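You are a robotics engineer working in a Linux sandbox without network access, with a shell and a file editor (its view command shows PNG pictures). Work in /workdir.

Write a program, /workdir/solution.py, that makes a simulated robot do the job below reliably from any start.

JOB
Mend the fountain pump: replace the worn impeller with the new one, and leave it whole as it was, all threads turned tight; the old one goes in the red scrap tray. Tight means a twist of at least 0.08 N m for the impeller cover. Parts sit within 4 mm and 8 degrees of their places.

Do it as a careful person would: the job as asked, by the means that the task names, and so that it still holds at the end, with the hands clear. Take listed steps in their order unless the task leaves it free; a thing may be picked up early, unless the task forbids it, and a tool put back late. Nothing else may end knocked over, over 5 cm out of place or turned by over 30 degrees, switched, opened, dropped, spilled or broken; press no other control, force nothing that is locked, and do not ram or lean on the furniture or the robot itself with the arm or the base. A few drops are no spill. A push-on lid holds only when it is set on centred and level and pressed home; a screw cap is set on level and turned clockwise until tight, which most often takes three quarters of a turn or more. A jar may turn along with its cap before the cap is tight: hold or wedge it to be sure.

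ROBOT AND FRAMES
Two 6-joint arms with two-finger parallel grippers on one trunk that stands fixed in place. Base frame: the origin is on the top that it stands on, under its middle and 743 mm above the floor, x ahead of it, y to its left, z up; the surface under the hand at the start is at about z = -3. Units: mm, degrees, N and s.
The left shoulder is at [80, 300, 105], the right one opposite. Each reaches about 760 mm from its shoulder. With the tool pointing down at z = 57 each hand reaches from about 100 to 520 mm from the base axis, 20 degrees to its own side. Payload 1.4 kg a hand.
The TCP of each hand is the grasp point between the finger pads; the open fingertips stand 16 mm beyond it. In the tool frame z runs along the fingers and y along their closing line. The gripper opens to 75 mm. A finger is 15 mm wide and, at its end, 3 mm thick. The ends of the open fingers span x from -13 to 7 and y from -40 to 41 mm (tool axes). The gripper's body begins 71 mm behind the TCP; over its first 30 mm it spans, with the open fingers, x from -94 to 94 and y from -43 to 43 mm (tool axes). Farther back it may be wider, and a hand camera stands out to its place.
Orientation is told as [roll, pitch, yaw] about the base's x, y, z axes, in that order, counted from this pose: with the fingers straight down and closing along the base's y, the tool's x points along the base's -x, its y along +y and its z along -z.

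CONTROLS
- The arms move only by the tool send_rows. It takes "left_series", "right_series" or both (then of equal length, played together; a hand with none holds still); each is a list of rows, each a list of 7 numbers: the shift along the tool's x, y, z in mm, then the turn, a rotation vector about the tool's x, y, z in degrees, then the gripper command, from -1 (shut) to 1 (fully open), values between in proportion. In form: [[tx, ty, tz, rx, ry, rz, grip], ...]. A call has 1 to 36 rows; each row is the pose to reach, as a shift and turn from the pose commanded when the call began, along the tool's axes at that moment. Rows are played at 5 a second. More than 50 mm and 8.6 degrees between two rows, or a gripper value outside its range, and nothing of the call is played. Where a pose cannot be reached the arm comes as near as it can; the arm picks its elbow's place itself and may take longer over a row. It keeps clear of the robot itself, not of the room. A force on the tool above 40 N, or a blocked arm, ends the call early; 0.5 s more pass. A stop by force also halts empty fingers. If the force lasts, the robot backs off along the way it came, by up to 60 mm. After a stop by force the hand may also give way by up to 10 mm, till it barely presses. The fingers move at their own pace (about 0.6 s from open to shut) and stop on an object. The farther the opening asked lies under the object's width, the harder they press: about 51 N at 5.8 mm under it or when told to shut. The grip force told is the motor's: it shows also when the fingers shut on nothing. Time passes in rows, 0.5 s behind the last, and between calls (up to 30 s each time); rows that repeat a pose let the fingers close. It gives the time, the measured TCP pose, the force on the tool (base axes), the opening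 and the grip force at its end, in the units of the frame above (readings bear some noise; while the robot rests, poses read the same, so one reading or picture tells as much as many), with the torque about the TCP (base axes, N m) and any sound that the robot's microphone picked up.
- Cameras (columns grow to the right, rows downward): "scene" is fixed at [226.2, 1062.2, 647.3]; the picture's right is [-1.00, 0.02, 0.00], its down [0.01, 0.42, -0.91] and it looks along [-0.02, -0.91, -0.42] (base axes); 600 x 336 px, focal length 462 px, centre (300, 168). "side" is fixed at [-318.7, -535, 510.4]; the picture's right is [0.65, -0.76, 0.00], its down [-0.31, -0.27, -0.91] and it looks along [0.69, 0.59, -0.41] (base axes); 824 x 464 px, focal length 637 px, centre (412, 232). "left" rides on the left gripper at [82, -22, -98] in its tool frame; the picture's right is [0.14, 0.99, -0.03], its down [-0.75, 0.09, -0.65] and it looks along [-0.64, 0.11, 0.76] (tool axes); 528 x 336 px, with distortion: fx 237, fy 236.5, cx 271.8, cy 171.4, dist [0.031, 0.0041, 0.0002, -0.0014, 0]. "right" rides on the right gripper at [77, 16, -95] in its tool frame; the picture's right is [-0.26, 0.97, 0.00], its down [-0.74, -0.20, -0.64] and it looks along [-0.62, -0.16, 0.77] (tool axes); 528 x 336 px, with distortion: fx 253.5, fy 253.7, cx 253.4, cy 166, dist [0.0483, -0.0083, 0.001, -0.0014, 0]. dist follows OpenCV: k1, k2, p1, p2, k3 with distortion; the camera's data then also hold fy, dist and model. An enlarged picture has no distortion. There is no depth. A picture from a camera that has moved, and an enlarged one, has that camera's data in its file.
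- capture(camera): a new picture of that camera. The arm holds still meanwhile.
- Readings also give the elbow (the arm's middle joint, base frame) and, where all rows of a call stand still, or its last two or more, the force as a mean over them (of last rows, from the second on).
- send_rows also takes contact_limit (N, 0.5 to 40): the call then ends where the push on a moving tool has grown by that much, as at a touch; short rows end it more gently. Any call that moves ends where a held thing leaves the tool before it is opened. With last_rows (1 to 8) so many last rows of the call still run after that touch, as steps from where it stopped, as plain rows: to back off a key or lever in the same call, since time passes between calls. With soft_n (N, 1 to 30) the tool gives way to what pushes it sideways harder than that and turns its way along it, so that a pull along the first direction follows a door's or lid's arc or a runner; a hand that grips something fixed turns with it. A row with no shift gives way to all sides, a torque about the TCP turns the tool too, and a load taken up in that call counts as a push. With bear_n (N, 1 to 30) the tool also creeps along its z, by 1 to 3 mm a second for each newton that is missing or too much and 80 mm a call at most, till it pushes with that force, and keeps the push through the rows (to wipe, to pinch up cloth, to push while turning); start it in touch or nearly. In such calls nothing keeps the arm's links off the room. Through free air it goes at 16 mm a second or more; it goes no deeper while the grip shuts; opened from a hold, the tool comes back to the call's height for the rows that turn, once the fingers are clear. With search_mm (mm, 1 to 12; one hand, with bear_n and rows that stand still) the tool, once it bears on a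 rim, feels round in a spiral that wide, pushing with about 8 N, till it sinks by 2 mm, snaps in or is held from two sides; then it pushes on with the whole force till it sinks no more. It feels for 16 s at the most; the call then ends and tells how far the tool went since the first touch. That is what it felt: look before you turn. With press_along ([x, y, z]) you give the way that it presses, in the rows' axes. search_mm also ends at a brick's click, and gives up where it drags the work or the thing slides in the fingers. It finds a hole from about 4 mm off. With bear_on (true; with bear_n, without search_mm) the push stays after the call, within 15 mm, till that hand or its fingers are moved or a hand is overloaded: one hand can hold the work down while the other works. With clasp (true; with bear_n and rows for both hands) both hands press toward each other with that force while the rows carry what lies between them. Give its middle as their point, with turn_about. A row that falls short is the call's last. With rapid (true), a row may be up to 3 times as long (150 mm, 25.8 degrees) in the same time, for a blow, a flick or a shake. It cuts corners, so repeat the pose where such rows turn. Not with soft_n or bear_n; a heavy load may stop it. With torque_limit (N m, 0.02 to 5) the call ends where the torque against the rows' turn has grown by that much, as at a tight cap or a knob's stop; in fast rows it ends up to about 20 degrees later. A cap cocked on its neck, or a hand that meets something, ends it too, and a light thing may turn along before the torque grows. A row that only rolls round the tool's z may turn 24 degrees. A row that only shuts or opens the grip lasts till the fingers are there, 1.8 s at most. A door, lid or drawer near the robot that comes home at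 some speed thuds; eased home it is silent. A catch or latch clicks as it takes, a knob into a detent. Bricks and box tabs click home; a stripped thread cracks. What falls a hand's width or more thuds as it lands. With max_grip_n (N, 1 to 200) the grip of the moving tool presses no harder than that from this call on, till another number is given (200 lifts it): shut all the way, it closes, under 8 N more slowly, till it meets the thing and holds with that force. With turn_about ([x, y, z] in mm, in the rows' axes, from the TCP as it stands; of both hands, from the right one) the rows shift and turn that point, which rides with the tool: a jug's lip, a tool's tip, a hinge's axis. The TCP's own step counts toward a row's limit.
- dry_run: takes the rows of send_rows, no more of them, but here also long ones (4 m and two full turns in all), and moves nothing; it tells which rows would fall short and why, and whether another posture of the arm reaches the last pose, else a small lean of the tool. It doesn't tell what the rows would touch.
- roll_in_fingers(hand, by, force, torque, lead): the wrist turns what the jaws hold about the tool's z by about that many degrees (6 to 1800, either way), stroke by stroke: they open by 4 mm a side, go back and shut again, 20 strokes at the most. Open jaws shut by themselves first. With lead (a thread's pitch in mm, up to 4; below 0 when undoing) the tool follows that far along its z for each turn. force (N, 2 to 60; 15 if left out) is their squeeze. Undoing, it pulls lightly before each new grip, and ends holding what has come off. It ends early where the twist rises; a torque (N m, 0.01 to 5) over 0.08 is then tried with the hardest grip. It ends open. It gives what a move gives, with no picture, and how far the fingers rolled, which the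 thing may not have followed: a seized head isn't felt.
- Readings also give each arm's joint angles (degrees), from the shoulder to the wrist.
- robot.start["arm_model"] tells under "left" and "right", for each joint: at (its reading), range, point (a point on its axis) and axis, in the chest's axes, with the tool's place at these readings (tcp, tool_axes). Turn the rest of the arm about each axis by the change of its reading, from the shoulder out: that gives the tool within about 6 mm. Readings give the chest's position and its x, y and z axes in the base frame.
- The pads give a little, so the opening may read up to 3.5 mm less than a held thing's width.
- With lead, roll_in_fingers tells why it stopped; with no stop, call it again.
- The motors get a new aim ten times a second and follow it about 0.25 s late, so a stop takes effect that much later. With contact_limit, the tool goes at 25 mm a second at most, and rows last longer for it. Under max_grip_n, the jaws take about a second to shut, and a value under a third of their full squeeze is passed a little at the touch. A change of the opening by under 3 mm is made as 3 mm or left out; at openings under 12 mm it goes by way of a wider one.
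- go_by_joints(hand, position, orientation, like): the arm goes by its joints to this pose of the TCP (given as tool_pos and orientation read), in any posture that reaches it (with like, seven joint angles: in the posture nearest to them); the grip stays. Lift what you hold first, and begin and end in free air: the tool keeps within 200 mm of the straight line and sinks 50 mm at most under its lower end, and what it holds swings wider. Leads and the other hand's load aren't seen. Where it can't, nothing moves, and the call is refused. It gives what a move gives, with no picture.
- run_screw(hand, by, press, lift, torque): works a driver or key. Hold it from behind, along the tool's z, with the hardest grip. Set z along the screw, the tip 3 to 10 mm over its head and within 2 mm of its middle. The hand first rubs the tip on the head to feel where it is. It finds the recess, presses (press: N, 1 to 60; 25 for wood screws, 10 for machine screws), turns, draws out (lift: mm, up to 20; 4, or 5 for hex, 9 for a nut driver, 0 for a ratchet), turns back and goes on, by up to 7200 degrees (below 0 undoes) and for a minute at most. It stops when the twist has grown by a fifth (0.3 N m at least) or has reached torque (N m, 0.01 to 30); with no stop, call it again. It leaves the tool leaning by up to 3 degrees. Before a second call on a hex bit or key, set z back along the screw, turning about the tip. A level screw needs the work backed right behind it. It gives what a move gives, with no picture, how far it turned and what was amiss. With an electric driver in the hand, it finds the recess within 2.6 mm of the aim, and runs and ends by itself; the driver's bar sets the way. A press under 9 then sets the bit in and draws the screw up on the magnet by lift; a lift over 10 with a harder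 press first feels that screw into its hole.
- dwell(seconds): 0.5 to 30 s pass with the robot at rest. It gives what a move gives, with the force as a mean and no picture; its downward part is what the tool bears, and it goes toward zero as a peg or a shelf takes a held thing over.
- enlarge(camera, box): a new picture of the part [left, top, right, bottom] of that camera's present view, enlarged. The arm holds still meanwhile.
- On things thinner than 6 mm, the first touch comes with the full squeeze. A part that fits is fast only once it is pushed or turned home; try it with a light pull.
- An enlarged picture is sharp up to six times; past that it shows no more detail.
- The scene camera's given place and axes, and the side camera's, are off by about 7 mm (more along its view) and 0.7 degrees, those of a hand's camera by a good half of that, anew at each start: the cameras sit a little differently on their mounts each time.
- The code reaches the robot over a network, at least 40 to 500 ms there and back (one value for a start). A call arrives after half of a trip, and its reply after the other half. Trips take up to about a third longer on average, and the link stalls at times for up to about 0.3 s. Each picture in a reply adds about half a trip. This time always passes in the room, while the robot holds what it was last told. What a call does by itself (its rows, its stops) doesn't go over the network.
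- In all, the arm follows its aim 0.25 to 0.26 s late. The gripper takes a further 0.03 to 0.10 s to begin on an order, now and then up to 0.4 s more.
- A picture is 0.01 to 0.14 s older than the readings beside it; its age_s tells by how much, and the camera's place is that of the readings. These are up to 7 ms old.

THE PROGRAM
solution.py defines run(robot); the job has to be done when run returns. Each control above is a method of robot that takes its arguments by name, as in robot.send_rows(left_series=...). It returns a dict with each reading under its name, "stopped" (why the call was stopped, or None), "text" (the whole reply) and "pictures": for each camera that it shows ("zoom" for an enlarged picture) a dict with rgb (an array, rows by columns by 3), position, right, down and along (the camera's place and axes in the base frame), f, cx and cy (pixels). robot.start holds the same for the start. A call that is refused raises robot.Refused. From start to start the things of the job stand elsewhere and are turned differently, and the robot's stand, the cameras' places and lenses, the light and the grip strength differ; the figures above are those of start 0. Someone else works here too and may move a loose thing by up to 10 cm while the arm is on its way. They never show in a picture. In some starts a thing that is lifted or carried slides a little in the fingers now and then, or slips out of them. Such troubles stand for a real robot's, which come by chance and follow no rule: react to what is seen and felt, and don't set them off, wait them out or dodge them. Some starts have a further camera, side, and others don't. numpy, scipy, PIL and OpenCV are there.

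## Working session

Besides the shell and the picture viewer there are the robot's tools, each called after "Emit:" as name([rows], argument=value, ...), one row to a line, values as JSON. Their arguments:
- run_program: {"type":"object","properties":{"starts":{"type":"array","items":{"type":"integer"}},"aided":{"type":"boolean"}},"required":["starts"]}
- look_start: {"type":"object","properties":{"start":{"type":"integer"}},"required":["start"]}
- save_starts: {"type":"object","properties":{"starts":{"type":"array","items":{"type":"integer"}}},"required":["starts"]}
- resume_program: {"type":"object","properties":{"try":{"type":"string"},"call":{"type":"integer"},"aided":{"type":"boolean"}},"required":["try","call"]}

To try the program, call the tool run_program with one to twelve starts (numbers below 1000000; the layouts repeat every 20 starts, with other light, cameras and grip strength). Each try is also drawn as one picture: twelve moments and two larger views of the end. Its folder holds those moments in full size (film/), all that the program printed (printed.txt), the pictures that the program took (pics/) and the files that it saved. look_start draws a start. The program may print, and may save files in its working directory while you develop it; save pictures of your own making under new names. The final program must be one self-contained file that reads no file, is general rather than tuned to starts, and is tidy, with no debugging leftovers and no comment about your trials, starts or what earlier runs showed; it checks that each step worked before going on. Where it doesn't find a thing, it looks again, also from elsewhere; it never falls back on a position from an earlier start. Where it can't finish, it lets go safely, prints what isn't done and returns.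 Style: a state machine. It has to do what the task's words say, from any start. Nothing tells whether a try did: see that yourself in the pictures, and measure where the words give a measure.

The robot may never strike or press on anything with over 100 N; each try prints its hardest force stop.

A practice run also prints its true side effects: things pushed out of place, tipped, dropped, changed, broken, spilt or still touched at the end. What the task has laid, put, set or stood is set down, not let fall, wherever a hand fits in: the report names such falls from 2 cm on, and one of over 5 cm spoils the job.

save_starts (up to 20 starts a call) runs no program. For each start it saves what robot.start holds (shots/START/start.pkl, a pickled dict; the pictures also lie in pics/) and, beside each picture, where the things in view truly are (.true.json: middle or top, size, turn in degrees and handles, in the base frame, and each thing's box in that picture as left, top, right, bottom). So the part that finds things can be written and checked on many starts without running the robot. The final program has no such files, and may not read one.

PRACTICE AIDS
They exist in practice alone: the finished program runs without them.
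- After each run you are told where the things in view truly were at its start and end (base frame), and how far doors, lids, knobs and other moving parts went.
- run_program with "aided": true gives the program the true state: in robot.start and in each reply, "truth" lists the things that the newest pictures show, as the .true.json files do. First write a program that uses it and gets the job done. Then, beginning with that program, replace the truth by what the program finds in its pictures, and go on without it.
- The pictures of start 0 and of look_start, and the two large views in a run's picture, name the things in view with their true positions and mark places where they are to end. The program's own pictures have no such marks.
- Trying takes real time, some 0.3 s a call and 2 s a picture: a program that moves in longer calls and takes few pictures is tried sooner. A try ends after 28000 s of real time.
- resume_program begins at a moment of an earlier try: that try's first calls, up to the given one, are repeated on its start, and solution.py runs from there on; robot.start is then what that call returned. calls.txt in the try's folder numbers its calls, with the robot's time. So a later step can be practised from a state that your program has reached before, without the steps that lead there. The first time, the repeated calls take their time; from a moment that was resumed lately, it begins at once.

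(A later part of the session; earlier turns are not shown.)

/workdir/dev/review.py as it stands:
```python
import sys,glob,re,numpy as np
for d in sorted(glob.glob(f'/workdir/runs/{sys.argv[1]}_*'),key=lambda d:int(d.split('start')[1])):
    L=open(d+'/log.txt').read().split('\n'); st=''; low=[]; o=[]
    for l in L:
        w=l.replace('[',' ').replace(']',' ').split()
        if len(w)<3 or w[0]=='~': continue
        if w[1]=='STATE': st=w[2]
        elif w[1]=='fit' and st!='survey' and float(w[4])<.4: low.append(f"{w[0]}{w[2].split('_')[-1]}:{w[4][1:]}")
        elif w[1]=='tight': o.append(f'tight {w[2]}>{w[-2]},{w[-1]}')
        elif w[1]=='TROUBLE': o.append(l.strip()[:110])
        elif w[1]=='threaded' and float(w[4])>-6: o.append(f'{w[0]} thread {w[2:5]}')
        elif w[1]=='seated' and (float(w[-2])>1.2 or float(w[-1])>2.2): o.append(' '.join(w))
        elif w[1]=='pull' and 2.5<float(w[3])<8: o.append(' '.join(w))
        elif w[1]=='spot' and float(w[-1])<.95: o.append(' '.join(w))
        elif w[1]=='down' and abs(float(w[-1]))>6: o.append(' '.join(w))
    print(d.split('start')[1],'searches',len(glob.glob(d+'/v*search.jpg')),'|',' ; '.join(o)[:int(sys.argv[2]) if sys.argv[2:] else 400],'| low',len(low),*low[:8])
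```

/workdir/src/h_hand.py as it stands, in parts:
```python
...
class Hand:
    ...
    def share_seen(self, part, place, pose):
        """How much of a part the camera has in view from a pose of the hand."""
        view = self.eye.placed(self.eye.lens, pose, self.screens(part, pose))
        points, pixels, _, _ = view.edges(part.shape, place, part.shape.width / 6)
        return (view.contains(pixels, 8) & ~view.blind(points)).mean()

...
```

Emit:
run_program(starts=[81,86,99,96,84,94,95,97,88,80,90,85])

```text
start 81: the program ran to its end; ended at 790 s after 505 calls; force stops 0; side effects: none; picture: runs/031_start81/film.png
truly, at the start (base frame, mm): new impeller middle [253.0, 265.0, 22.0], turned 5.0 degrees; foam ring middle [266.0, -62.0, 111.0], turned -86.0 degrees; impeller cover middle [266.0, -62.0, 92.0], turned -86.0 degrees; strainer cage middle [266.0, -62.0, 98.0], turned -86.0 degrees; red scrap tray top [275.0, -361.0, 1.0], turned -95.0 degrees; scrap tray middle [275.0, -361.0, 11.0], turned -95.0 degrees; pump motor middle [268.0, -98.0, 45.0], turned -86.0 degrees; pump leaflet middle [554.0, 24.0, 130.0], turned -108.0 degrees
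truly, at the end (base frame, mm): new impeller middle [263.0, -63.0, 54.0], turned -90.0 degrees; foam ring middle [263.0, -64.0, 111.0], turned -84.0 degrees; impeller cover middle [263.0, -63.0, 92.0], turned -86.0 degrees; strainer cage middle [263.0, -63.0, 98.0], turned -87.0 degrees; worn impeller middle [272.0, -361.0, 26.0], turned -108.0 degrees; red scrap tray top [275.0, -361.0, 1.0], turned -95.0 degrees; scrap tray middle [275.0, -361.0, 11.0], turned -95.0 degrees; pump motor middle [266.0, -98.0, 45.0], turned -84.0 degrees; pump leaflet middle [554.0, 24.0, 130.0], turned -108.0 degrees
The pump is mended.

start 86: the program ran to its end; ended at 1025 s after 551 calls; force stops 0; side effects: none; picture: runs/031_start86/film.png
truly, at the start (base frame, mm): new impeller middle [118.0, 95.0, 21.0], turned -32.0 degrees; foam ring middle [229.0, -26.0, 110.0], turned -93.0 degrees; impeller cover middle [229.0, -26.0, 91.0], turned -93.0 degrees; strainer cage middle [229.0, -26.0, 97.0], turned -93.0 degrees; red scrap tray top [208.0, -336.0, 0.0], turned -77.0 degrees; scrap tray middle [208.0, -336.0, 10.0], turned -77.0 degrees; pump leaflet middle [488.0, 45.0, 129.0], turned -101.0 degrees; pump motor middle [227.0, -62.0, 45.0], turned -93.0 degrees
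truly, at the end (base frame, mm): new impeller middle [230.0, -26.0, 53.0], turned -30.0 degrees; foam ring middle [229.0, -26.0, 110.0], turned -133.0 degrees; impeller cover middle [230.0, -26.0, 91.0], turned -100.0 degrees; strainer cage middle [230.0, -26.0, 97.0], turned -130.0 degrees; worn impeller middle [210.0, -336.0, 25.0], turned -42.0 degrees; red scrap tray top [208.0, -336.0, 0.0], turned -77.0 degrees; scrap tray middle [208.0, -336.0, 10.0], turned -77.0 degrees; pump motor middle [230.0, -62.0, 45.0], turned -90.0 degrees; pump leaflet middle [488.0, 45.0, 129.0], turned -101.0 degrees
The pump is mended.

start 99: the program ran to its end; ended at 923 s after 542 calls; force stops 0; side effects: none; picture: runs/031_start99/film.png
truly, at the start (base frame, mm): new impeller middle [220.0, 137.0, 20.0], turned 12.0 degrees; foam ring middle [232.0, -48.0, 109.0], turned -81.0 degrees; impeller cover middle [232.0, -48.0, 90.0], turned -81.0 degrees; strainer cage middle [232.0, -48.0, 96.0], turned -81.0 degrees; red scrap tray top [263.0, -363.0, -1.0], turned -105.0 degrees; scrap tray middle [263.0, -363.0, 9.0], turned -105.0 degrees; pump motor middle [237.0, -83.0, 43.0], turned -81.0 degrees; pump leaflet middle [493.0, 9.0, 127.0], turned -78.0 degrees
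truly, at the end (base frame, mm): new impeller middle [232.0, -48.0, 52.0], turned -20.0 degrees; foam ring middle [232.0, -48.0, 109.0], turned -57.0 degrees; impeller cover middle [232.0, -48.0, 90.0], turned -77.0 degrees; strainer cage middle [232.0, -48.0, 96.0], turned -81.0 degrees; worn impeller middle [268.0, -363.0, 24.0], turned -108.0 degrees; scrap tray middle [263.0, -363.0, 9.0], turned -105.0 degrees; pump motor middle [238.0, -83.0, 43.0], turned -80.0 degrees; pump leaflet middle [493.0, 9.0, 127.0], turned -78.0 degrees
The pump is mended.

start 96: the program ran to its end; ended at 844 s after 505 calls; force stops 0; side effects: none; picture: runs/031_start96/film.png
truly, at the start (base frame, mm): new impeller middle [350.0, 14.0, 16.0], turned -102.0 degrees; strainer cage middle [252.0, -55.0, 92.0], turned -85.0 degrees; red scrap tray top [259.0, -350.0, -5.0], turned -103.0 degrees; scrap tray middle [259.0, -350.0, 5.0], turned -103.0 degrees; pump leaflet middle [554.0, 76.0, 124.0], turned -94.0 degrees; pump motor middle [255.0, -90.0, 40.0], turned -85.0 degrees
truly, at the end (base frame, mm): new impeller middle [252.0, -54.0, 49.0], turned -86.0 degrees; foam ring middle [252.0, -54.0, 106.0], turned -83.0 degrees; impeller cover middle [252.0, -54.0, 86.0], turned -90.0 degrees; strainer cage middle [252.0, -54.0, 92.0], turned -85.0 degrees; worn impeller middle [261.0, -347.0, 20.0], turned -106.0 degrees; red scrap tray top [259.0, -350.0, -5.0], turned -103.0 degrees; scrap tray middle [259.0, -350.0, 5.0], turned -103.0 degrees; pump motor middle [255.0, -89.0, 40.0], turned -85.0 degrees; pump leaflet middle [554.0, 76.0, 124.0], turned -94.0 degrees
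The pump is mended.

start 84: the program ran to its end; ended at 802 s after 493 calls; force stops 0; side effects: none; picture: runs/031_start84/film.png
truly, at the start (base frame, mm): new impeller middle [252.0, 349.0, 20.0], turned -149.0 degrees; foam ring middle [278.0, 79.0, 109.0], turned -94.0 degrees; impeller cover middle [278.0, 79.0, 90.0], turned -94.0 degrees; strainer cage middle [278.0, 79.0, 96.0], turned -94.0 degrees; red scrap tray top [271.0, -234.0, -1.0], turned -98.0 degrees; scrap tray middle [271.0, -234.0, 9.0], turned -98.0 degrees; pump leaflet middle [587.0, 169.0, 127.0], turned -102.0 degrees; pump motor middle [275.0, 44.0, 43.0], turned -94.0 degrees
truly, at the end (base frame, mm): new impeller middle [278.0, 79.0, 52.0], turned 85.0 degrees; foam ring middle [278.0, 79.0, 109.0], turned -95.0 degrees; impeller cover middle [278.0, 79.0, 90.0], turned -95.0 degrees; strainer cage middle [278.0, 79.0, 96.0], turned -95.0 degrees; worn impeller middle [276.0, -232.0, 24.0], turned 166.0 degrees; red scrap tray top [271.0, -234.0, -1.0], turned -98.0 degrees; scrap tray middle [271.0, -234.0, 9.0], turned -98.0 degrees; pump motor middle [275.0, 44.0, 43.0], turned -94.0 degrees; pump leaflet middle [587.0, 169.0, 127.0], turned -102.0 degrees
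The pump is mended.

start 94: the program ran to its end; ended at 844 s after 512 calls; force stops 0; side effects: none; picture: runs/031_start94/film.png
truly, at the start (base frame, mm): new impeller middle [153.0, 112.0, 18.0], turned -99.0 degrees; foam ring middle [313.0, 94.0, 107.0], turned -80.0 degrees; impeller cover middle [313.0, 94.0, 88.0], turned -80.0 degrees; strainer cage middle [313.0, 94.0, 94.0], turned -80.0 degrees; red scrap tray top [327.0, -209.0, -3.0], turned -92.0 degrees; scrap tray middle [327.0, -209.0, 7.0], turned -92.0 degrees; pump leaflet middle [579.0, 201.0, 126.0], turned -93.0 degrees; pump motor middle [318.0, 59.0, 42.0], turned -80.0 degrees
truly, at the end (base frame, mm): foam ring middle [314.0, 93.0, 107.0], turned -71.0 degrees; impeller cover middle [313.0, 94.0, 88.0], turned -72.0 degrees; strainer cage middle [313.0, 94.0, 94.0], turned -79.0 degrees; worn impeller middle [329.0, -209.0, 22.0], turned -73.0 degrees; red scrap tray top [327.0, -209.0, -3.0], turned -92.0 degrees; scrap tray middle [327.0, -209.0, 7.0], turned -92.0 degrees; pump motor middle [319.0, 59.0, 42.0], turned -80.0 degrees; pump leaflet middle [579.0, 201.0, 126.0], turned -93.0 degrees
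The pump is mended.

start 95: the program ran to its end; ended at 777 s after 514 calls; force stops 0; side effects: none; picture: runs/031_start95/film.png
truly, at the start (base frame, mm): new impeller middle [155.0, 106.0, 23.0], turned 50.0 degrees; foam ring middle [307.0, 16.0, 112.0], turned -96.0 degrees; impeller cover middle [307.0, 16.0, 93.0], turned -96.0 degrees; strainer cage middle [307.0, 16.0, 99.0], turned -96.0 degrees; red scrap tray top [326.0, -242.0, 2.0], turned -92.0 degrees; scrap tray middle [326.0, -242.0, 12.0], turned -92.0 degrees; pump leaflet middle [626.0, 101.0, 131.0], turned -81.0 degrees; pump motor middle [303.0, -19.0, 46.0], turned -96.0 degrees
truly, at the end (base frame, mm): new impeller middle [306.0, 15.0, 55.0], turned 25.0 degrees; foam ring middle [306.0, 15.0, 112.0], turned -100.0 degrees; impeller cover middle [306.0, 15.0, 93.0], turned -99.0 degrees; strainer cage middle [306.0, 15.0, 99.0], turned -101.0 degrees; worn impeller middle [329.0, -239.0, 27.0], turned -78.0 degrees; red scrap tray top [326.0, -242.0, 2.0], turned -92.0 degrees; scrap tray middle [326.0, -242.0, 12.0], turned -92.0 degrees; pump motor middle [302.0, -20.0, 46.0], turned -95.0 degrees; pump leaflet middle [626.0, 101.0, 131.0], turned -81.0 degrees
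The pump is mended.

start 97: the program ran to its end; ended at 968 s after 478 calls; force stops 0; side effects: none; picture: runs/031_start97/film.png
truly, at the start (base frame, mm): new impeller middle [237.0, 222.0, 25.0], turned -70.0 degrees; foam ring middle [245.0, 82.0, 114.0], turned -86.0 degrees; impeller cover middle [245.0, 82.0, 95.0], turned -86.0 degrees; strainer cage middle [245.0, 82.0, 101.0], turned -86.0 degrees; red scrap tray top [289.0, -247.0, 4.0], turned -100.0 degrees; scrap tray middle [289.0, -247.0, 14.0], turned -100.0 degrees; pump motor middle [248.0, 46.0, 48.0], turned -86.0 degrees; pump leaflet middle [540.0, 84.0, 132.0], turned -72.0 degrees
truly, at the end (base frame, mm): new impeller middle [237.0, 222.0, 25.0], turned -70.0 degrees; shaft bushing middle [305.0, 260.0, 6.0], turned -45.0 degrees; foam ring middle [295.0, 180.0, 48.0], turned -56.0 degrees; impeller cover middle [295.0, 180.0, 28.0], turned -56.0 degrees; strainer cage middle [305.0, 349.0, 34.0], turned -24.0 degrees; worn impeller middle [292.0, -245.0, 29.0], turned 163.0 degrees; red scrap tray top [289.0, -247.0, 4.0], turned -100.0 degrees; scrap tray middle [289.0, -247.0, 14.0], turned -100.0 degrees; pump motor middle [248.0, 47.0, 48.0], turned -86.0 degrees; pump leaflet middle [540.0, 84.0, 132.0], turned -72.0 degrees
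lift: the right hand cannot reach [245.  75. 179.]
check_scrapped: the worn impeller is nowhere to be seen
locate: the worn impeller is nowhere to be seen
locate: the worn impeller is nowhere to be seen
locate: the worn impeller is nowhere to be seen
Not done: scrap the worn impeller, fit the new impeller, fit the shaft bush, fit the impeller cover, fit the strainer cage.

start 88: the program ran to its end; ended at 774 s after 525 calls; force stops 0; side effects: none; picture: runs/031_start88/film.png
truly, at the start (base frame, mm): new impeller middle [240.0, 138.0, 21.0], turned -1.0 degrees; foam ring middle [297.0, 3.0, 110.0], turned -77.0 degrees; impeller cover middle [297.0, 3.0, 91.0], turned -77.0 degrees; strainer cage middle [297.0, 3.0, 97.0], turned -77.0 degrees; red scrap tray top [348.0, -252.0, 0.0], turned -86.0 degrees; scrap tray middle [348.0, -252.0, 10.0], turned -86.0 degrees; pump motor middle [305.0, -31.0, 44.0], turned -77.0 degrees; pump leaflet middle [600.0, -62.0, 129.0], turned -76.0 degrees
truly, at the end (base frame, mm): new impeller middle [297.0, 3.0, 53.0], turned -16.0 degrees; foam ring middle [298.0, 3.0, 110.0], turned -70.0 degrees; impeller cover middle [297.0, 3.0, 91.0], turned -79.0 degrees; strainer cage middle [297.0, 3.0, 97.0], turned -77.0 degrees; worn impeller middle [348.0, -252.0, 25.0], turned -82.0 degrees; red scrap tray top [348.0, -252.0, 0.0], turned -86.0 degrees; scrap tray middle [348.0, -252.0, 10.0], turned -86.0 degrees; pump motor middle [305.0, -32.0, 44.0], turned -77.0 degrees; pump leaflet middle [600.0, -62.0, 129.0], turned -76.0 degrees
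The pump is mended.

start 80: the program ran to its end; ended at 798 s after 492 calls; force stops 0; side effects: none; picture: runs/031_start80/film.png
truly, at the start (base frame, mm): new impeller middle [268.0, 194.0, 22.0], turned 147.0 degrees; foam ring middle [240.0, 30.0, 111.0], turned -91.0 degrees; strainer cage middle [240.0, 30.0, 98.0], turned -91.0 degrees; red scrap tray top [264.0, -245.0, 1.0], turned -106.0 degrees; scrap tray middle [264.0, -245.0, 11.0], turned -106.0 degrees; pump leaflet middle [541.0, 85.0, 130.0], turned -89.0 degrees; pump motor middle [240.0, -6.0, 45.0], turned -91.0 degrees
truly, at the end (base frame, mm): new impeller middle [239.0, 30.0, 54.0], turned 91.0 degrees; foam ring middle [239.0, 31.0, 111.0], turned -88.0 degrees; impeller cover middle [239.0, 29.0, 92.0], turned -91.0 degrees; strainer cage middle [239.0, 29.0, 98.0], turned -99.0 degrees; worn impeller middle [267.0, -241.0, 26.0], turned 164.0 degrees; red scrap tray top [264.0, -245.0, 1.0], turned -106.0 degrees; scrap tray middle [264.0, -245.0, 11.0], turned -106.0 degrees; pump motor middle [239.0, -6.0, 45.0], turned -90.0 degrees; pump leaflet middle [541.0, 85.0, 130.0], turned -89.0 degrees
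The pump is mended.

start 90: the program ran to its end; ended at 757 s after 506 calls; force stops 0; side effects: none; picture: runs/031_start90/film.png
truly, at the start (base frame, mm): new impeller middle [299.0, -70.0, 20.0], turned -138.0 degrees; foam ring middle [274.0, 73.0, 110.0], turned -78.0 degrees; impeller cover middle [274.0, 73.0, 90.0], turned -78.0 degrees; strainer cage middle [274.0, 73.0, 96.0], turned -78.0 degrees; red scrap tray top [295.0, -181.0, -1.0], turned -76.0 degrees; scrap tray middle [295.0, -181.0, 9.0], turned -76.0 degrees; pump motor middle [281.0, 39.0, 44.0], turned -78.0 degrees; pump leaflet middle [584.0, 24.0, 128.0], turned -79.0 degrees
truly, at the end (base frame, mm): new impeller middle [274.0, 74.0, 52.0], turned -137.0 degrees; foam ring middle [274.0, 73.0, 110.0], turned -76.0 degrees; impeller cover middle [274.0, 74.0, 90.0], turned -76.0 degrees; strainer cage middle [274.0, 74.0, 96.0], turned -81.0 degrees; worn impeller middle [294.0, -180.0, 24.0], turned -63.0 degrees; red scrap tray top [295.0, -181.0, -1.0], turned -76.0 degrees; scrap tray middle [295.0, -181.0, 9.0], turned -76.0 degrees; pump motor middle [281.0, 39.0, 44.0], turned -79.0 degrees; pump leaflet middle [584.0, 24.0, 128.0], turned -79.0 degrees
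The pump is mended.

start 85: the program ran to its end; ended at 999 s after 572 calls; force stops 0; side effects: none; picture: runs/031_start85/film.png
truly, at the start (base frame, mm): new impeller middle [358.0, 193.0, 21.0], turned -110.0 degrees; foam ring middle [303.0, 78.0, 110.0], turned -85.0 degrees; impeller cover middle [303.0, 78.0, 91.0], turned -85.0 degrees; strainer cage middle [303.0, 78.0, 97.0], turned -85.0 degrees; red scrap tray top [306.0, -238.0, 0.0], turned -82.0 degrees; scrap tray middle [306.0, -238.0, 10.0], turned -82.0 degrees; pump leaflet middle [615.0, 122.0, 129.0], turned -77.0 degrees; pump motor middle [306.0, 42.0, 44.0], turned -85.0 degrees
truly, at the end (base frame, mm): new impeller middle [302.0, 77.0, 53.0], turned 156.0 degrees; foam ring middle [303.0, 77.0, 110.0], turned -82.0 degrees; impeller cover middle [302.0, 77.0, 91.0], turned -84.0 degrees; strainer cage middle [302.0, 77.0, 97.0], turned -87.0 degrees; worn impeller middle [305.0, -238.0, 25.0], turned -77.0 degrees; red scrap tray top [306.0, -238.0, 0.0], turned -82.0 degrees; scrap tray middle [306.0, -238.0, 10.0], turned -82.0 degrees; pump motor middle [306.0, 42.0, 44.0], turned -85.0 degrees; pump leaflet middle [615.0, 122.0, 129.0], turned -77.0 degrees
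The pump is mended.
```

```bash
cd /workdir
cp -r src /tmp/src_031; python3 dev/review.py 031 700; grep -n "STATE\|TROUBLE" runs/031_start97/log.txt | tail -30
```

```text
80 searches 4 | tight 0.07>0.32,0.37 | low 9 279bush:.18 279bush:.21 279bush:.01 329bush:.0 335bush:.0 462cover:.25 463bush:.0 465cover:.25
81 searches 4 | tight 0.07>0.32,0.43 | low 12 296bush:.2 296bush:.33 296bush:.1 300bush:.22 300bush:.32 300bush:.0 338bush:.0 342bush:.0
84 searches 4 | 143 pull 10 7.24 ; tight 0.06>0.23,0.37 | low 3 323bush:.0 327bush:.0 468cover:.38
85 searches 6 | 222 down 1.5 0.18 -7.46 ; tight 0.06>0.29,0.44 | low 55 212worn:.28 213worn:.32 213worn:.16 213worn:.22 231new:.07 232new:.16 234new:.2 235new:.22
86 searches 10 | tight 0.05>0.21,0.33 | low 39 352bush:.0 357bush:.0 470cage:.01 471cage:.11 473cage:.01 474cage:.0 475cage:.01 476cage:.0
88 searches 5 | tight 0.08>0.26,0.37 | low 9 349bush:.0 354bush:.0 491cage:.33 491cage:.31 491cage:.33 498cover:.0 499bush:.0 501cover:.0
90 searches 5 | tight 0.06>0.26,0.43 | low 6 341bush:.0 346bush:.0 477cover:.0 478bush:.0 481cover:.0 482bush:.0
94 searches 5 | 153 pull 10 7.93 ; tight 0.06>0.22,0.4 | low 9 342bush:.0 346bush:.0 364cover:.29 364cover:.24 364cover:.25 475cover:.0 476bush:.0 482cover:.0
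95 searches 6 | 232 down 0.45 -0.72 -6.56 ; tight 0.06>0.22,0.4 | low 6 347bush:.0 351bush:.0 485cover:.31 486bush:.0 489cover:.31 490bush:.0
96 searches 8 | tight 0.06>0.23,0.37 | low 4 346bush:.0 347new:.39 351bush:.0 477cover:.35
97 searches 60 | 204 TROUBLE Setback('the right hand cannot reach [245.  75. 179.]') lift:1769 lift:1348 line:773 path:764 ; 283 TROUBLE Setback('the worn impeller is nowhere to be seen') check_scrapped:1786 find:1646 search:1627 ; 347 TROUBLE Setback('the worn impeller is nowhere to be seen') locate:1718 find:1646 search:1627 ; 410 TROUBLE Setback('the worn impeller is nowhere to be seen') locate:1718 find:1646 search:1627 ; 475 TROUBLE Setback('the worn impeller is nowhere to be seen') locate:1718 find:1646 search:1627 | low 186 222worn:.1 224worn:.16 228worn:.08 228worn:.08 232worn:.23 232worn:.25 233worn:.2 233worn:.2
99 searches 8 | tight 0.1>0.27,0.4 | low 5 362bush:.0 366bush:.0 514cover:.29 515bush:.0 518cover:.33
123:  80 STATE advance strainer cage t 207.0 cpu 59
124:  80 STATE locate impeller cover t 207.0 cpu 59
127:  82 STATE grip impeller cover t 213.3 cpu 59
139:  90 STATE unscrew impeller cover t 228.1 cpu 60
192:  145 STATE lift impeller cover t 334.1 cpu 61
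194:  148 STATE put_aside impeller cover t 337.4 cpu 62
207:  161 STATE advance impeller cover t 362.5 cpu 63
208:  161 STATE locate shaft bush t 362.5 cpu 63
211:  163 STATE grip shaft bush t 367.5 cpu 64
233:  176 STATE lift shaft bush t 390.1 cpu 65
235:  179 STATE put_aside shaft bush t 393.7 cpu 65
248:  192 STATE advance shaft bush t 417.5 cpu 67
249:  192 STATE locate worn impeller t 417.5 cpu 67
254:  195 STATE grip worn impeller t 426.6 cpu 67
266:  203 STATE lift worn impeller t 444.1 cpu 69
267:  204 TROUBLE Setback('the right hand cannot reach [245.  75. 179.]') lift:1769 lift:1348 line:773 path:764
268:  204 STATE recover worn impeller t 448.2 cpu 69
269:  206 STATE scrap worn impeller t 450.5 cpu 69
281:  219 STATE check_scrapped worn impeller t 484.5 cpu 71
351:  283 TROUBLE Setback('the worn impeller is nowhere to be seen') check_scrapped:1786 find:1646 search:1627
352:  283 STATE recover worn impeller t 596.8 cpu 97
353:  285 STATE locate worn impeller t 605.6 cpu 97
422:  347 TROUBLE Setback('the worn impeller is nowhere to be seen') locate:1718 find:1646 search:1627
423:  347 STATE recover worn impeller t 717.9 cpu 122
424:  349 STATE locate worn impeller t 726.4 cpu 122
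491:  410 TROUBLE Setback('the worn impeller is nowhere to be seen') locate:1718 find:1646 search:1627
492:  410 STATE recover worn impeller t 835.9 cpu 144
493:  412 STATE locate worn impeller t 843.8 cpu 144
562:  475 TROUBLE Setback('the worn impeller is nowhere to be seen') locate:1718 find:1646 search:1627
563:  475 STATE finish worn impeller t 954.6 cpu 166
```

```bash
cd /workdir && sed -n 249,351p runs/031_start97/log.txt | cut -c1-200 | head -75; ls runs/031_start97 | grep -E "^(f|v)(19|2[0-5])" | tr '\n' ' '
```

```text
  192 STATE locate worn impeller t 417.5 cpu 67
~ 193     missed [-0.16 -0.88  0.36 -0.25  0.21  0.13]
~ 194     missed [-0.02 -0.44  1.31 -0.82  0.08  0.54]
  195    fit f195_67_worn q 0.53 at [242.2   78.16  31.44] d [-0.17 -1.41 -0.56] tilt [-0.05 -0.09]
  195   vanes worn impeller [0.57 0.51 0.11] [119.73 179.73  59.73]
  195 STATE grip worn impeller t 426.6 cpu 67
~ 197     missed [-0.07  0.12 -0.5   0.67  0.13  0.1 ]
  198    fit f198_68_worn q 0.54 at [242.48  78.18  31.08] d [ 0.29  0.02 -0.92] tilt [0.09 0.07]
~ 199     missed [ 0.02  0.32 -0.11 -0.05  0.07 -0.13]
~ 199    settle [-0.41 -0.51  1.71]
  200    fit f200_69_worn q 0.53 at [242.21  78.48  31.04] d [-0.27  0.3  -0.96] tilt [0.06 0.05]
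~ 200    settle [-0.68 -0.21 -5.29]
~ 201     missed [ 0.01 -0.38  0.01  0.01  0.01  0.05]
~ 201    settle [-0.51  0.04 -2.57]
~ 202     missed [ 0.01 -0.18  0.07 -0.07  0.01  0.04]
~ 202    settle [-0.37  0.12 -0.91]
  203   shut on worn impeller 31.7 hand moved [0.  0.  0.1]
  203 STATE lift worn impeller t 444.1 cpu 69
  204 TROUBLE Setback('the right hand cannot reach [245.  75. 179.]') lift:1769 lift:1348 line:773 path:764
  204 STATE recover worn impeller t 448.2 cpu 69
  206 STATE scrap worn impeller t 450.5 cpu 69
~ 208     missed [-0.01  0.27  0.05 -0.34 -0.41 -0.71]
  209    fit f209_70_tray q 0.5 at [ 280.75 -251.12    0.88] d [ -1.81 -10.41  -0.68] tilt [-0.47 -0.32]
~ 210     missed [-0.39  1.04  0.25 -0.15 -0.21 -0.29]
  211    fit f211_71_worn q 0.62 at [ 278.9  -251.67   28.39] d [-0.15  0.82 -1.72] tilt [ 1.33 -0.38]
~ 212     missed [ 0.01  0.06 -0.1  -0.04 -0.05 -0.04]
~ 213    lower 0 [ 0.52 -0.39 25.77] F [-0.3, -1.0, 2.6]
~ 214    lower 0 [ 0.89  0.3  21.7 ] F [4.3, 1.6, 3.1]
~ 215    lower 0 [ 2.3   0.77 20.52] F [-1.5, -0.7, 7.4]
~ 216    lower 2 [ 2.53 -0.24 20.33] F [-2.1, 0.5, 10.1]
  216   down [ 2.71 -0.22 -4.72]
~ 219     missed [-0.09 -0.31  0.23 -0.22 -0.03 -0.09]
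  219 STATE check_scrapped worn impeller t 484.5 cpu 71
~ 220     missed [ 0.13 -0.47  0.1  -0.36  0.19  0.23]
  221    fit f221_72_tray q 0.64 at [ 281.79 -254.28    1.7 ] d [ 1.04 -3.17  0.82] tilt [0.04 0.  ]
  222    fit f222_73_worn q 0.1 at [ 280.07 -241.84   32.03] d [-4.4   9.43  0.03] tilt [0.01 0.01]
~ 223     missed [ 0.11  1.03 -0.49  0.23 -0.    0.08]
  224    fit f224_74_worn q 0.16 at [ 278.29 -242.72   32.01] d [-6.18  8.54  0.01] tilt [ 0.01 -0.03]
~ 225     missed [-0.3  -0.68  0.68 -0.41  0.18 -0.07]
  228    fit f228_75_worn q 0.08 at [ 423.55 -150.12   32.6 ] d [ 5.05 -0.02  0.6 ] tilt [0.03 0.03]
  228    fit f228_76_worn q 0.08 at [ 423.56 -150.34   32.62] d [ 5.06 -0.23  0.62] tilt [0.03 0.03]
~ 229     missed [ 0.28 -0.25 -0.35  0.06 -0.26  0.23]
~ 230     missed [-0.1   0.06  0.41 -0.08 -0.59 -0.5 ]
  232    fit f232_77_worn q 0.23 at [ 266.98 -191.95   30.64] d [-2.04  3.41 -1.36] tilt [-0.23 -0.14]
  232    fit f232_78_worn q 0.25 at [ 267.56 -193.51   30.01] d [-1.46  1.86 -1.99] tilt [-0.14  0.01]
  233    fit f233_79_worn q 0.2 at [ 242.73 -138.84   33.9 ] d [-1.23  7.68  1.9 ] tilt [ 0.24 -0.02]
  233    fit f233_80_worn q 0.2 at [ 244.75 -142.31   32.67] d [-3.49  2.79  0.67] tilt [ 0.01 -0.01]
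  234    fit f234_81_worn q 0.27 at [ 268.38 -187.68   30.55] d [ 3.82 -2.25 -1.45] tilt [0.24 0.07]
  234    fit f234_82_worn q 0.25 at [ 265.95 -188.85   32.4 ] d [ 1.39 -3.42  0.4 ] tilt [-0.33 -0.03]
  235    fit f235_83_worn q 0.08 at [ 348.77 -339.8    31.51] d [-6.34 -0.42 -0.49] tilt [ 0.   -0.01]
  235    fit f235_84_worn q 0.08 at [ 348.04 -340.18   31.75] d [-5.66 -2.2  -0.25] tilt [ 0.1  -0.03]
~ 236     missed [-0.33 -0.54 -0.05  0.33  0.01  0.05]
~ 237     missed [-0.23  0.44  0.09  0.26  0.19  0.06]
  239    fit f239_85_worn q 0.2 at [ 229.77 -310.51   32.77] d [-1.12  6.45  0.77] tilt [0.04 0.11]
  239    fit f239_86_worn q 0.19 at [ 231.27 -320.43   31.34] d [-1.18 -1.92 -0.66] tilt [0.23 0.64]
  240    fit f240_87_worn q 0.0 at [ 287.3  -379.69   31.89] d [-0.34  1.88 -0.11] tilt [-0.    0.01]
  242    fit f242_88_worn q 0.19 at [ 247.66 -262.36   30.86] d [ 3.67  5.89 -1.14] tilt [ 0.07 -0.09]
  242    fit f242_89_worn q 0.2 at [ 247.46 -298.77   31.77] d [ 1.91 -5.64 -0.23] tilt [0.08 0.68]
~ 243     missed [-0.21 -0.04 -0.82 -0.45 -0.   -0.22]
  245    fit f245_90_worn q 0.18 at [ 240.68 -250.74   29.74] d [ 2.81  0.64 -2.26] tilt [-0.   -0.01]
  245    fit f245_91_worn q 0.18 at [ 236.92 -242.14   32.2 ] d [-0.96 -0.15  0.2 ] tilt [ 0.08 -0.09]
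  246    fit f246_92_worn q 0.06 at [ 210.08 -112.33   33.06] d [5.75 7.51 1.06] tilt [0.02 0.02]
  246    fit f246_93_worn q 0.03 at [ 220.28 -113.17   32.05] d [ 2.22 -0.96  0.05] tilt [0.01 0.  ]
  247    fit f247_94_worn q 0.14 at [ 404.36 -162.64   31.77] d [-2.54  0.88 -0.23] tilt [-0.02  0.06]
  247    fit f247_95_worn q 0.13 at [ 408.28 -171.26   31.16] d [-3.06  7.04 -0.84] tilt [-0.08  0.33]
  248    fit f248_96_worn q 0.18 at [ 231.02 -199.23   31.31] d [ 0.41  0.11 -0.69] tilt [-0.17 -0.17]
  248    fit f248_97_worn q 0.15 at [ 214.43 -207.85   30.38] d [ 0.96 -0.73 -1.62] tilt [-0.06  0.23]
~ 249     missed [ 0.3  -0.22 -0.09  0.2   0.14 -0.2 ]
~ 250     missed [ 0.32  0.38 -0.11  0.33 -0.36 -0.2 ]
~ 252     missed [ 0.06 -0.77  0.13 -0.4   0.06  0.04]
  254    fit f254_98_worn q 0.27 at [ 224.27 -130.08   32.36] d [-1.03  6.88  0.36] tilt [-0.1   0.01]
  254    fit f254_99_worn q 0.25 at [ 227.   -141.15   32.5 ] d [-1.16  1.54  0.5 ] tilt [0.06 0.02]
  255    fit f255_100_worn q 0.34 at [ 252.47 -182.4    31.35] d [-2.01  5.45 -0.65] tilt [ 0.14 -0.22]
  255    fit f255_101_worn q 0.34 at [ 252.62 -182.69   31.26] d [-1.86  5.17 -0.74] tilt [ 0.08 -0.2 ]
  256    fit f256_102_worn q 0.19 at [ 277.82 -187.37   30.19] d [ 0.99 -4.57 -1.81] tilt [0.42 0.29]
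f192_66_bush.jpg f192_66_bush.pkl f195_67_worn.jpg f195_67_worn.pkl f198_68_worn.jpg f198_68_worn.pkl f200_69_worn.jpg f200_69_worn.pkl f209_70_tray.jpg f209_70_tray.pkl f211_71_worn.jpg f211_71_worn.pkl f221_72_tray.jpg f221_72_tray.pkl f222_73_worn.jpg f222_73_worn.pkl f224_74_worn.jpg f224_74_worn.pkl f228_75_worn.jpg f228_75_worn.pkl f228_76_worn.jpg f228_76_worn.pkl f232_77_worn.jpg f232_77_worn.pkl f232_78_worn.jpg f232_78_worn.pkl f233_79_worn.jpg f233_79_worn.pkl f233_80_worn.jpg f233_80_worn.pkl f234_81_worn.jpg f234_81_worn.pkl f234_82_worn.jpg f234_82_worn.pkl f235_83_worn.jpg f235_83_worn.pkl f235_84_worn.jpg f235_84_worn.pkl f239_85_worn.jpg f239_85_worn.pkl f239_86_worn.jpg f239_86_worn.pkl f240_87_worn.jpg f240_87_worn.pkl f242_88_worn.jpg f242_88_worn.pkl f242_89_worn.jpg f242_89_worn.pkl f245_90_worn.jpg f245_90_worn.pkl f245_91_worn.jpg f245_91_worn.pkl f246_92_worn.jpg f246_92_worn.pkl f246_93_worn.jpg f246_93_worn.pkl f247_94_worn.jpg f247_94_worn.pkl f247_95_worn.jpg f247_95_worn.pkl f248_96_worn.jpg f248_96_worn.pkl f248_97_worn.jpg f248_97_worn.pkl f254_98_worn.jpg f254_98_worn.pkl f254_99_worn.jpg f254_99_worn.pkl f255_100_worn.jpg f255_100_worn.pkl f255_101_worn.jpg f255_101_worn.pkl f256_102_worn.jpg f256_102_worn.pkl f256_103_worn.jpg f256_103_worn.pkl f257_104_worn.jpg f257_104_worn.pkl f257_105_worn.jpg f257_105_worn.pkl v226_search.jpg v226_search.pkl v227_close.jpg v227_close.pkl v228_close.jpg v228_close.pkl v231_search.jpg v231_search.pkl v232_close.jpg v232_close.pkl v233_close.jpg v233_close.pkl v234_close.jpg v234_close.pkl v235_close.jpg v235_close.pkl v238_search.jpg v238_search.pkl v239_close.jpg v239_close.pkl v240_close.jpg v240_close.pkl v241_close.jpg v241_close.pkl v242_close.jpg v242_close.pkl v244_search.jpg v244_search.pkl v245_close.jpg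 v245_close.pkl v246_close.jpg v246_close.pkl v247_close.jpg v247_close.pkl v248_close.jpg v248_close.pkl v251_search.jpg v251_search.pkl v253_search.jpg v253_search.pkl v254_close.jpg v254_close.pkl v255_close.jpg v255_close.pkl v256_close.jpg v256_close.pkl v257_close.jpg v257_close.pkl 
```

```bash
cd /workdir && for s in 85 86; do echo == $s; grep -v "^~" runs/031_start$s/log.txt | awk -v a=$([ $s = 85 ] && echo 205 || echo 466) -v b=$([ $s = 85 ] && echo 262 || echo 512) '$1>=a && $1<=b' | awk '!($2=="fit" && $5<0.27)' | cut -c1-130; done; grep -v "^~" runs/031_start85/log.txt | awk '$1>262 && $2=="fit" && $5<0.4' | cut -c1-60 | awk '{printf "%s:%s ", $3,$5}'
```

```text
== 85
  209   shut on worn impeller 31.8 hand moved [-1.2  -0.38  4.94]
  209 STATE lift worn impeller t 397.3 cpu 63
  212    fit f212_70_worn q 0.28 at [296.93  79.53 110.46] d [-1.03  0.86  0.25] tilt [-0.39 -0.  ]
  213    fit f213_71_worn q 0.56 at [302.44  79.31 105.38] d [ 4.48  0.64 -4.82] tilt [-2.15  0.24]
  213    fit f213_72_worn q 0.56 at [302.62  79.3  105.15] d [4.65 0.63 2.94] tilt [-1.99  0.29]
  213    fit f213_73_worn q 0.32 at [307.75  80.08  99.54] d [9.79 1.41 5.33] tilt [ 0.77 -0.01]
  213    fit f213_76_worn q 0.56 at [302.59  79.31 105.27] d [-0.03  0.01  0.11] tilt [-2.13  0.25]
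  213 STATE scrap worn impeller t 402.3 cpu 79
  215    fit f215_77_tray q 0.57 at [ 305.28 -238.3     5.34] d [  7.38 -18.58  -0.05] tilt [-0.15  0.03]
  217    fit f217_78_worn q 0.5 at [ 299.67 -239.57   37.23] d [-0.69 -0.21  0.62] tilt [0.44 0.18]
  222   down [ 1.5   0.18 -7.46]
  225 STATE check_scrapped worn impeller t 439.7 cpu 81
  227    fit f227_79_tray q 0.57 at [ 303.61 -237.42    1.01] d [-1.66  0.88 -4.33] tilt [0.39 0.19]
  228    fit f228_80_worn q 0.57 at [ 305.68 -238.21    1.11] d [-1.59 -0.11 -1.26] tilt [-0.05  0.25]
  228 STATE advance worn impeller t 442.4 cpu 83
  228 STATE locate new impeller t 442.4 cpu 83
  252    fit f252_104_new q 0.3 at [271.41 107.62  66.56] d [ 1.28 -1.01  0.56] tilt [0.02 0.3 ]
  252    fit f252_105_new q 0.3 at [273.82 105.42  65.09] d [ 6.66 -0.23 -0.91] tilt [0.11 0.16]
  253    fit f253_106_new q 0.68 at [435.11 124.7    6.54] d [ 7.6   3.06 -4.26] tilt [-42.92  36.05]
  253    fit f253_107_new q 0.4 at [430.77 118.98  10.12] d [10.83  6.04 -0.67] tilt [-37.71  42.51]
  255    fit f255_111_new q 0.7 at [435.3  123.09   5.77] d [ 0.19 -1.6  -0.76] tilt [-42.78  36.19]
  256 STATE pick_up_fallen new impeller t 530.9 cpu 155
  259    fit f259_113_new q 0.65 at [436.51 120.76   7.2 ] d [ 1.21 -2.33  1.42] tilt [-42.86  36.46]
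  261    fit f261_114_new q 0.63 at [436.08 120.98   7.28] d [-0.43  0.22  0.09] tilt [-43.13  36.26]
== 86
  468    fit f468_128_cover q 0.7 at [226.47 -33.73  66.53] d [ 0.96 -0.76  0.53] tilt [-0.28  0.03]
  468   seated impeller cover 0.7 [ 0.96 -0.76  0.53] 0.28
  468 STATE advance impeller cover t 886.7 cpu 100
  468 STATE locate strainer cage t 886.7 cpu 100
  486    fit f486_142_cage q 0.43 at [ 241.26 -215.51   -1.08] d [ 0.15  0.22 -1.08] tilt [ 0.16 -0.01]
  487    fit f487_143_cage q 0.43 at [ 241.35 -215.52   65.98] d [ 0.18  0.3  -3.02] tilt [-0.46 -0.2 ]
  489    fit f489_153_cage q 0.44 at [ 241.41 -215.79   -1.19] d [ 0.15 -0.28 -0.11] tilt [0.13 0.26]
  494    fit f494_161_cage q 0.27 at [ 255.61 -264.58   27.86] d [-1.97 -0.15 -1.14] tilt [-11.26  56.13]
  495    fit f495_164_cage q 0.35 at [ 247.01 -252.25   27.64] d [-8.6  12.33 -0.22] tilt [-5.22 52.75]
  499    fit f499_165_cage q 0.67 at [ 238.82 -215.6    -1.98] d [ 0.18 -0.98 -1.98] tilt [0.46 0.73]
  501    fit f501_166_cage q 0.66 at [ 240.83 -215.08   -1.09] d [2.02 0.52 0.9 ] tilt [0.15 0.48]
  501 STATE grip strainer cage t 947.8 cpu 122
  504    fit f504_167_cage q 0.68 at [ 240.45 -214.39   -1.27] d [-0.39  0.69 -0.19] tilt [0.15 0.33]
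  506    fit f506_168_cage q 0.61 at [ 240.47 -214.43   -1.08] d [ 0.02 -0.04  0.2 ] tilt [0.13 0.4 ]
  510   shut on strainer cage 57.0 hand moved [ 0.09 -0.21 -0.  ]
  510 STATE lift strainer cage t 962.8 cpu 122
f278_119_new:0.0 f278_120_new:0.0 f279_121_new:0.21 f279_122_new:0.2 f280_123_new:0.02 f280_124_new:0.0 f280_125_new:0.0 f282_126_new:0.06 f282_127_new:0.0 f282_128_new:0.0 f282_129_new:0.14 f282_130_new:0.09 f283_131_new:0.32 f283_132_new:0.27 f283_133_new:0.33 f283_134_new:0.36 f283_135_new:0.28 f394_169_bush:0.0 f399_172_bush:0.0 f538_186_cover:0.33 f544_188_cover:0.23 f545_189_bush:0.0 
```

View /workdir/runs/031_start85/film.png

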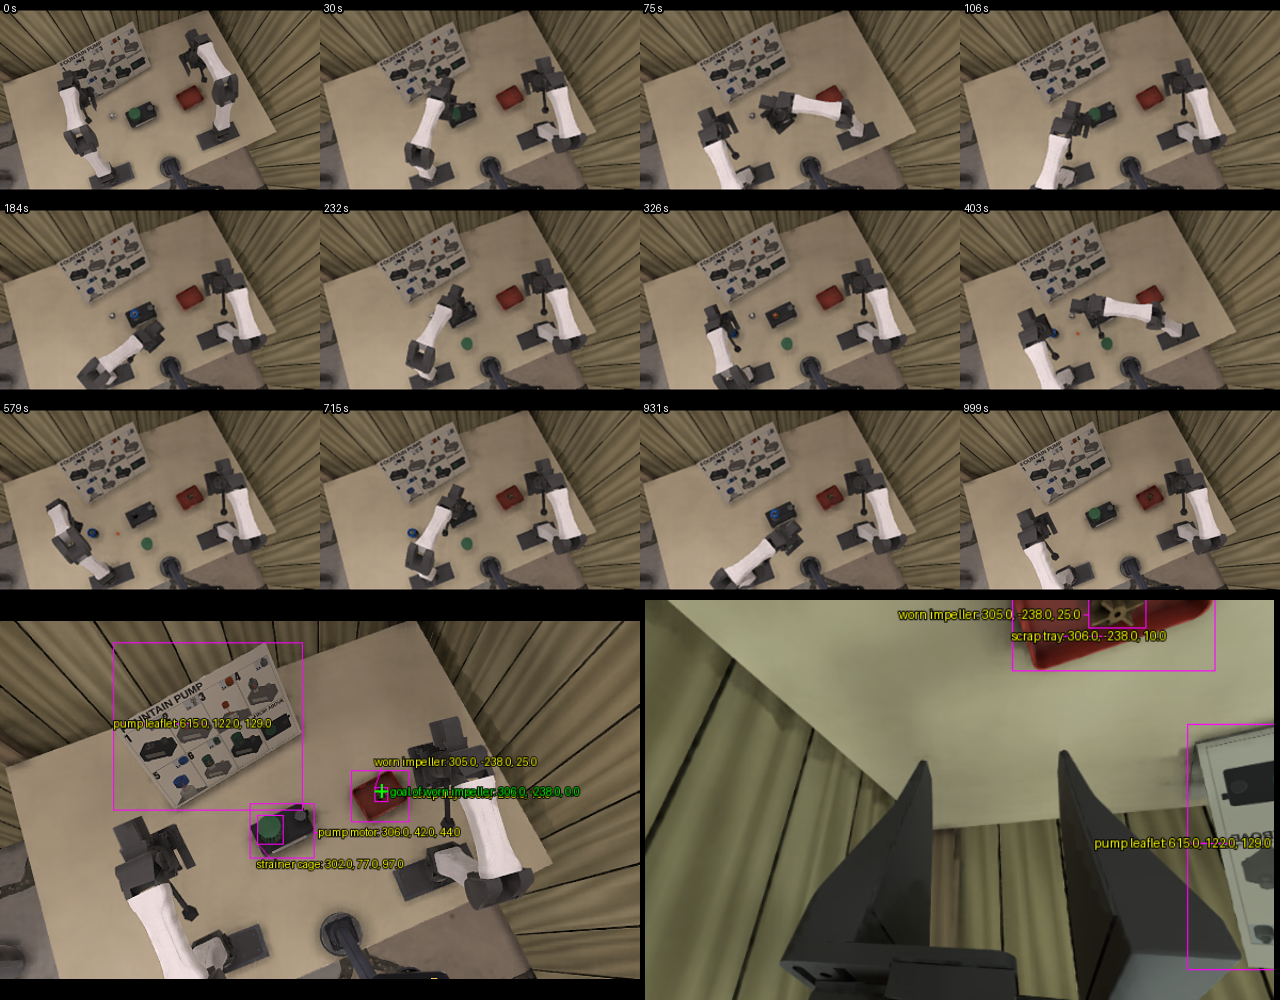

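```bash
cd /workdir && grep -n "_new\|spot\|heard\|down" runs/031_start85/log.txt | awk -F: '{print $2}' | awk '$1<240' | cut -c1-130; awk '($1=="~"?$2:$1)>=200 && ($1=="~"?$2:$1)<=212' runs/031_start85/log.txt | cut -c1-130; grep -h "hand moved" runs/031*/log.txt | tr -d '[]' | awk '{z=$NF; if (z>1.5||z<-1.5) print}' | head -20; grep -c . /dev/null; sed -n 1,60p dev/devlog.py | grep -n "def dev_reply" -A12
```

```text
  52    fit f052_41_new q 0.73 at [357.74 196.94  -1.88] d [ 2.01 -0.38 -1.88] tilt [ 0.02 -0.15]
  52    fit f052_42_new q 0.73 at [357.64 196.96  -1.85] d [ 1.91 -0.36 -1.85] tilt [ 0.1  -0.17]
  68    TEXT ['heard
  72   spot [150.  70.   0.] 1.0
  78   down [-0.09  0.68  1.2 ]
  154   spot [300. 320.   0.] 1.0
  161   down [ 1.2  -0.39 -2.88]
  181   spot [260. 200.   0.] 1.0
  188   down [ 0.19 -0.54 -2.27]
  222   down [ 1.5   0.18 -7.46]
  231    fit f231_81_new q 0.07 at [365.69 183.66  -1.68] d [  8.05 -13.3    0.17] tilt [-0.  0.]
  232    fit f232_82_new q 0.16 at [378.05 168.89  -1.92] d [ 20.4  -28.08  -0.07] tilt [-3.05 -6.65]
  234    fit f234_83_new q 0.2 at [300.35  81.67  35.76] d [-0.14  1.03  3.76] tilt [-0.2   0.54]
  235    fit f235_84_new q 0.22 at [299.38  83.28  38.25] d [-1.11  2.64  0.25] tilt [-1.31 -0.7 ]
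  236    fit f236_85_new q 0.25 at [294.5   83.74  44.14] d [-5.99  3.11  0.14] tilt [0.86 2.05]
  237    fit f237_86_new q 0.17 at [294.79  82.47  50.16] d [-5.7   1.83  0.16] tilt [-0.53 -0.23]
  238    fit f238_87_new q 0.16 at [295.53  83.08  54.18] d [-4.96  2.44 -1.82] tilt [-0.62  0.2 ]
  239    fit f239_88_new q 0.12 at [300.18  80.47  65.33] d [-0.31 -0.17  3.33] tilt [ 3.68 -1.18]
  200    fit f200_69_worn q 0.53 at [300.49  80.64  32.3 ] d [0.17 0.1  0.3 ] tilt [ 0.03 -0.01]
~ 200    settle [ 0.95  0.16 -5.96]
~ 201     missed [-0.05 -0.68 -0.11 -0.01 -0.02 -0.03]
~ 201    settle [-0.08 -0.98 -5.58]
~ 202     missed [-0.01 -0.74  0.16 -0.05 -0.05 -0.06]
~ 202    settle [ 0.24 -0.56 -4.77]
~ 203     missed [ 0.   -0.48  0.16 -0.12  0.01 -0.02]
~ 203    settle [ 0.37 -0.31 -2.83]
~ 204     missed [ 0.02 -0.39  0.11 -0.01  0.06  0.06]
~ 204    settle [ 0.58  0.02 -2.32]
~ 205     missed [ 0.03 -0.22 -0.09  0.15 -0.02  0.09]
~ 205    settle [ 1.01  0.05 -1.9 ]
~ 206     missed [-0.03  0.26  0.03 -0.03 -0.01 -0.03]
~ 206    settle [0.98 0.48 2.3 ]
~ 207     missed [-0.02  0.21  0.13 -0.11 -0.03 -0.12]
~ 207    settle [0.98 0.67 2.39]
~ 208     missed [-0.05  0.28  0.02  0.01  0.01  0.05]
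  209   shut on worn impeller 31.8 hand moved [-1.2  -0.38  4.94]
  209 STATE lift worn impeller t 397.3 cpu 63
  212    fit f212_70_worn q 0.28 at [296.93  79.53 110.46] d [-1.03  0.86  0.25] tilt [-0.39 -0.  ]
  209   shut on worn impeller 31.8 hand moved -1.2  -0.38  4.94
0
9:def dev_reply(control,args,reply):
10-    DEV.calls+=1; DEV.t=reply.get('t',DEV.t)
11-    for t in reply.get('truth') or []: DEV.truth[t['name']]=t
12-    x=[l for l in reply['text'].split('\n') if l and not l.startswith(('t:','left_','right_','chest','left joints','right joints'))]
13-    if x and control!='enlarge': dev_log('   TEXT',x)
14-def dev_draw(v,items,size=(400,340),txt=''):
15-    px=[]
16-    for sh,pose in items:
17-        P,p,_,_=v.edges(sh,pose,sh.width/25); px.append(p[~v.blind(P)])
18-    a=np.vstack(px); a=a[v.contains(a,-20)]
19-    if len(a)<3: a=np.array([[0,0],v.size])
20-    c=(a.min(0)+a.max(0))/2; k=min(np.array(size)/(1.3*(a.max(0)-a.min(0))+30)); o=np.array(size)/2-k*c
21-    im=cv2.warpAffine(np.ascontiguousarray(v.rgb[...,::-1]),np.c_[np.eye(2)*k,o],size,flags=cv2.INTER_CUBIC); im=(255*np.clip(im/max(1,np.percentile(im,99.5)),0,1)**.7).astype(np.uint8)
```

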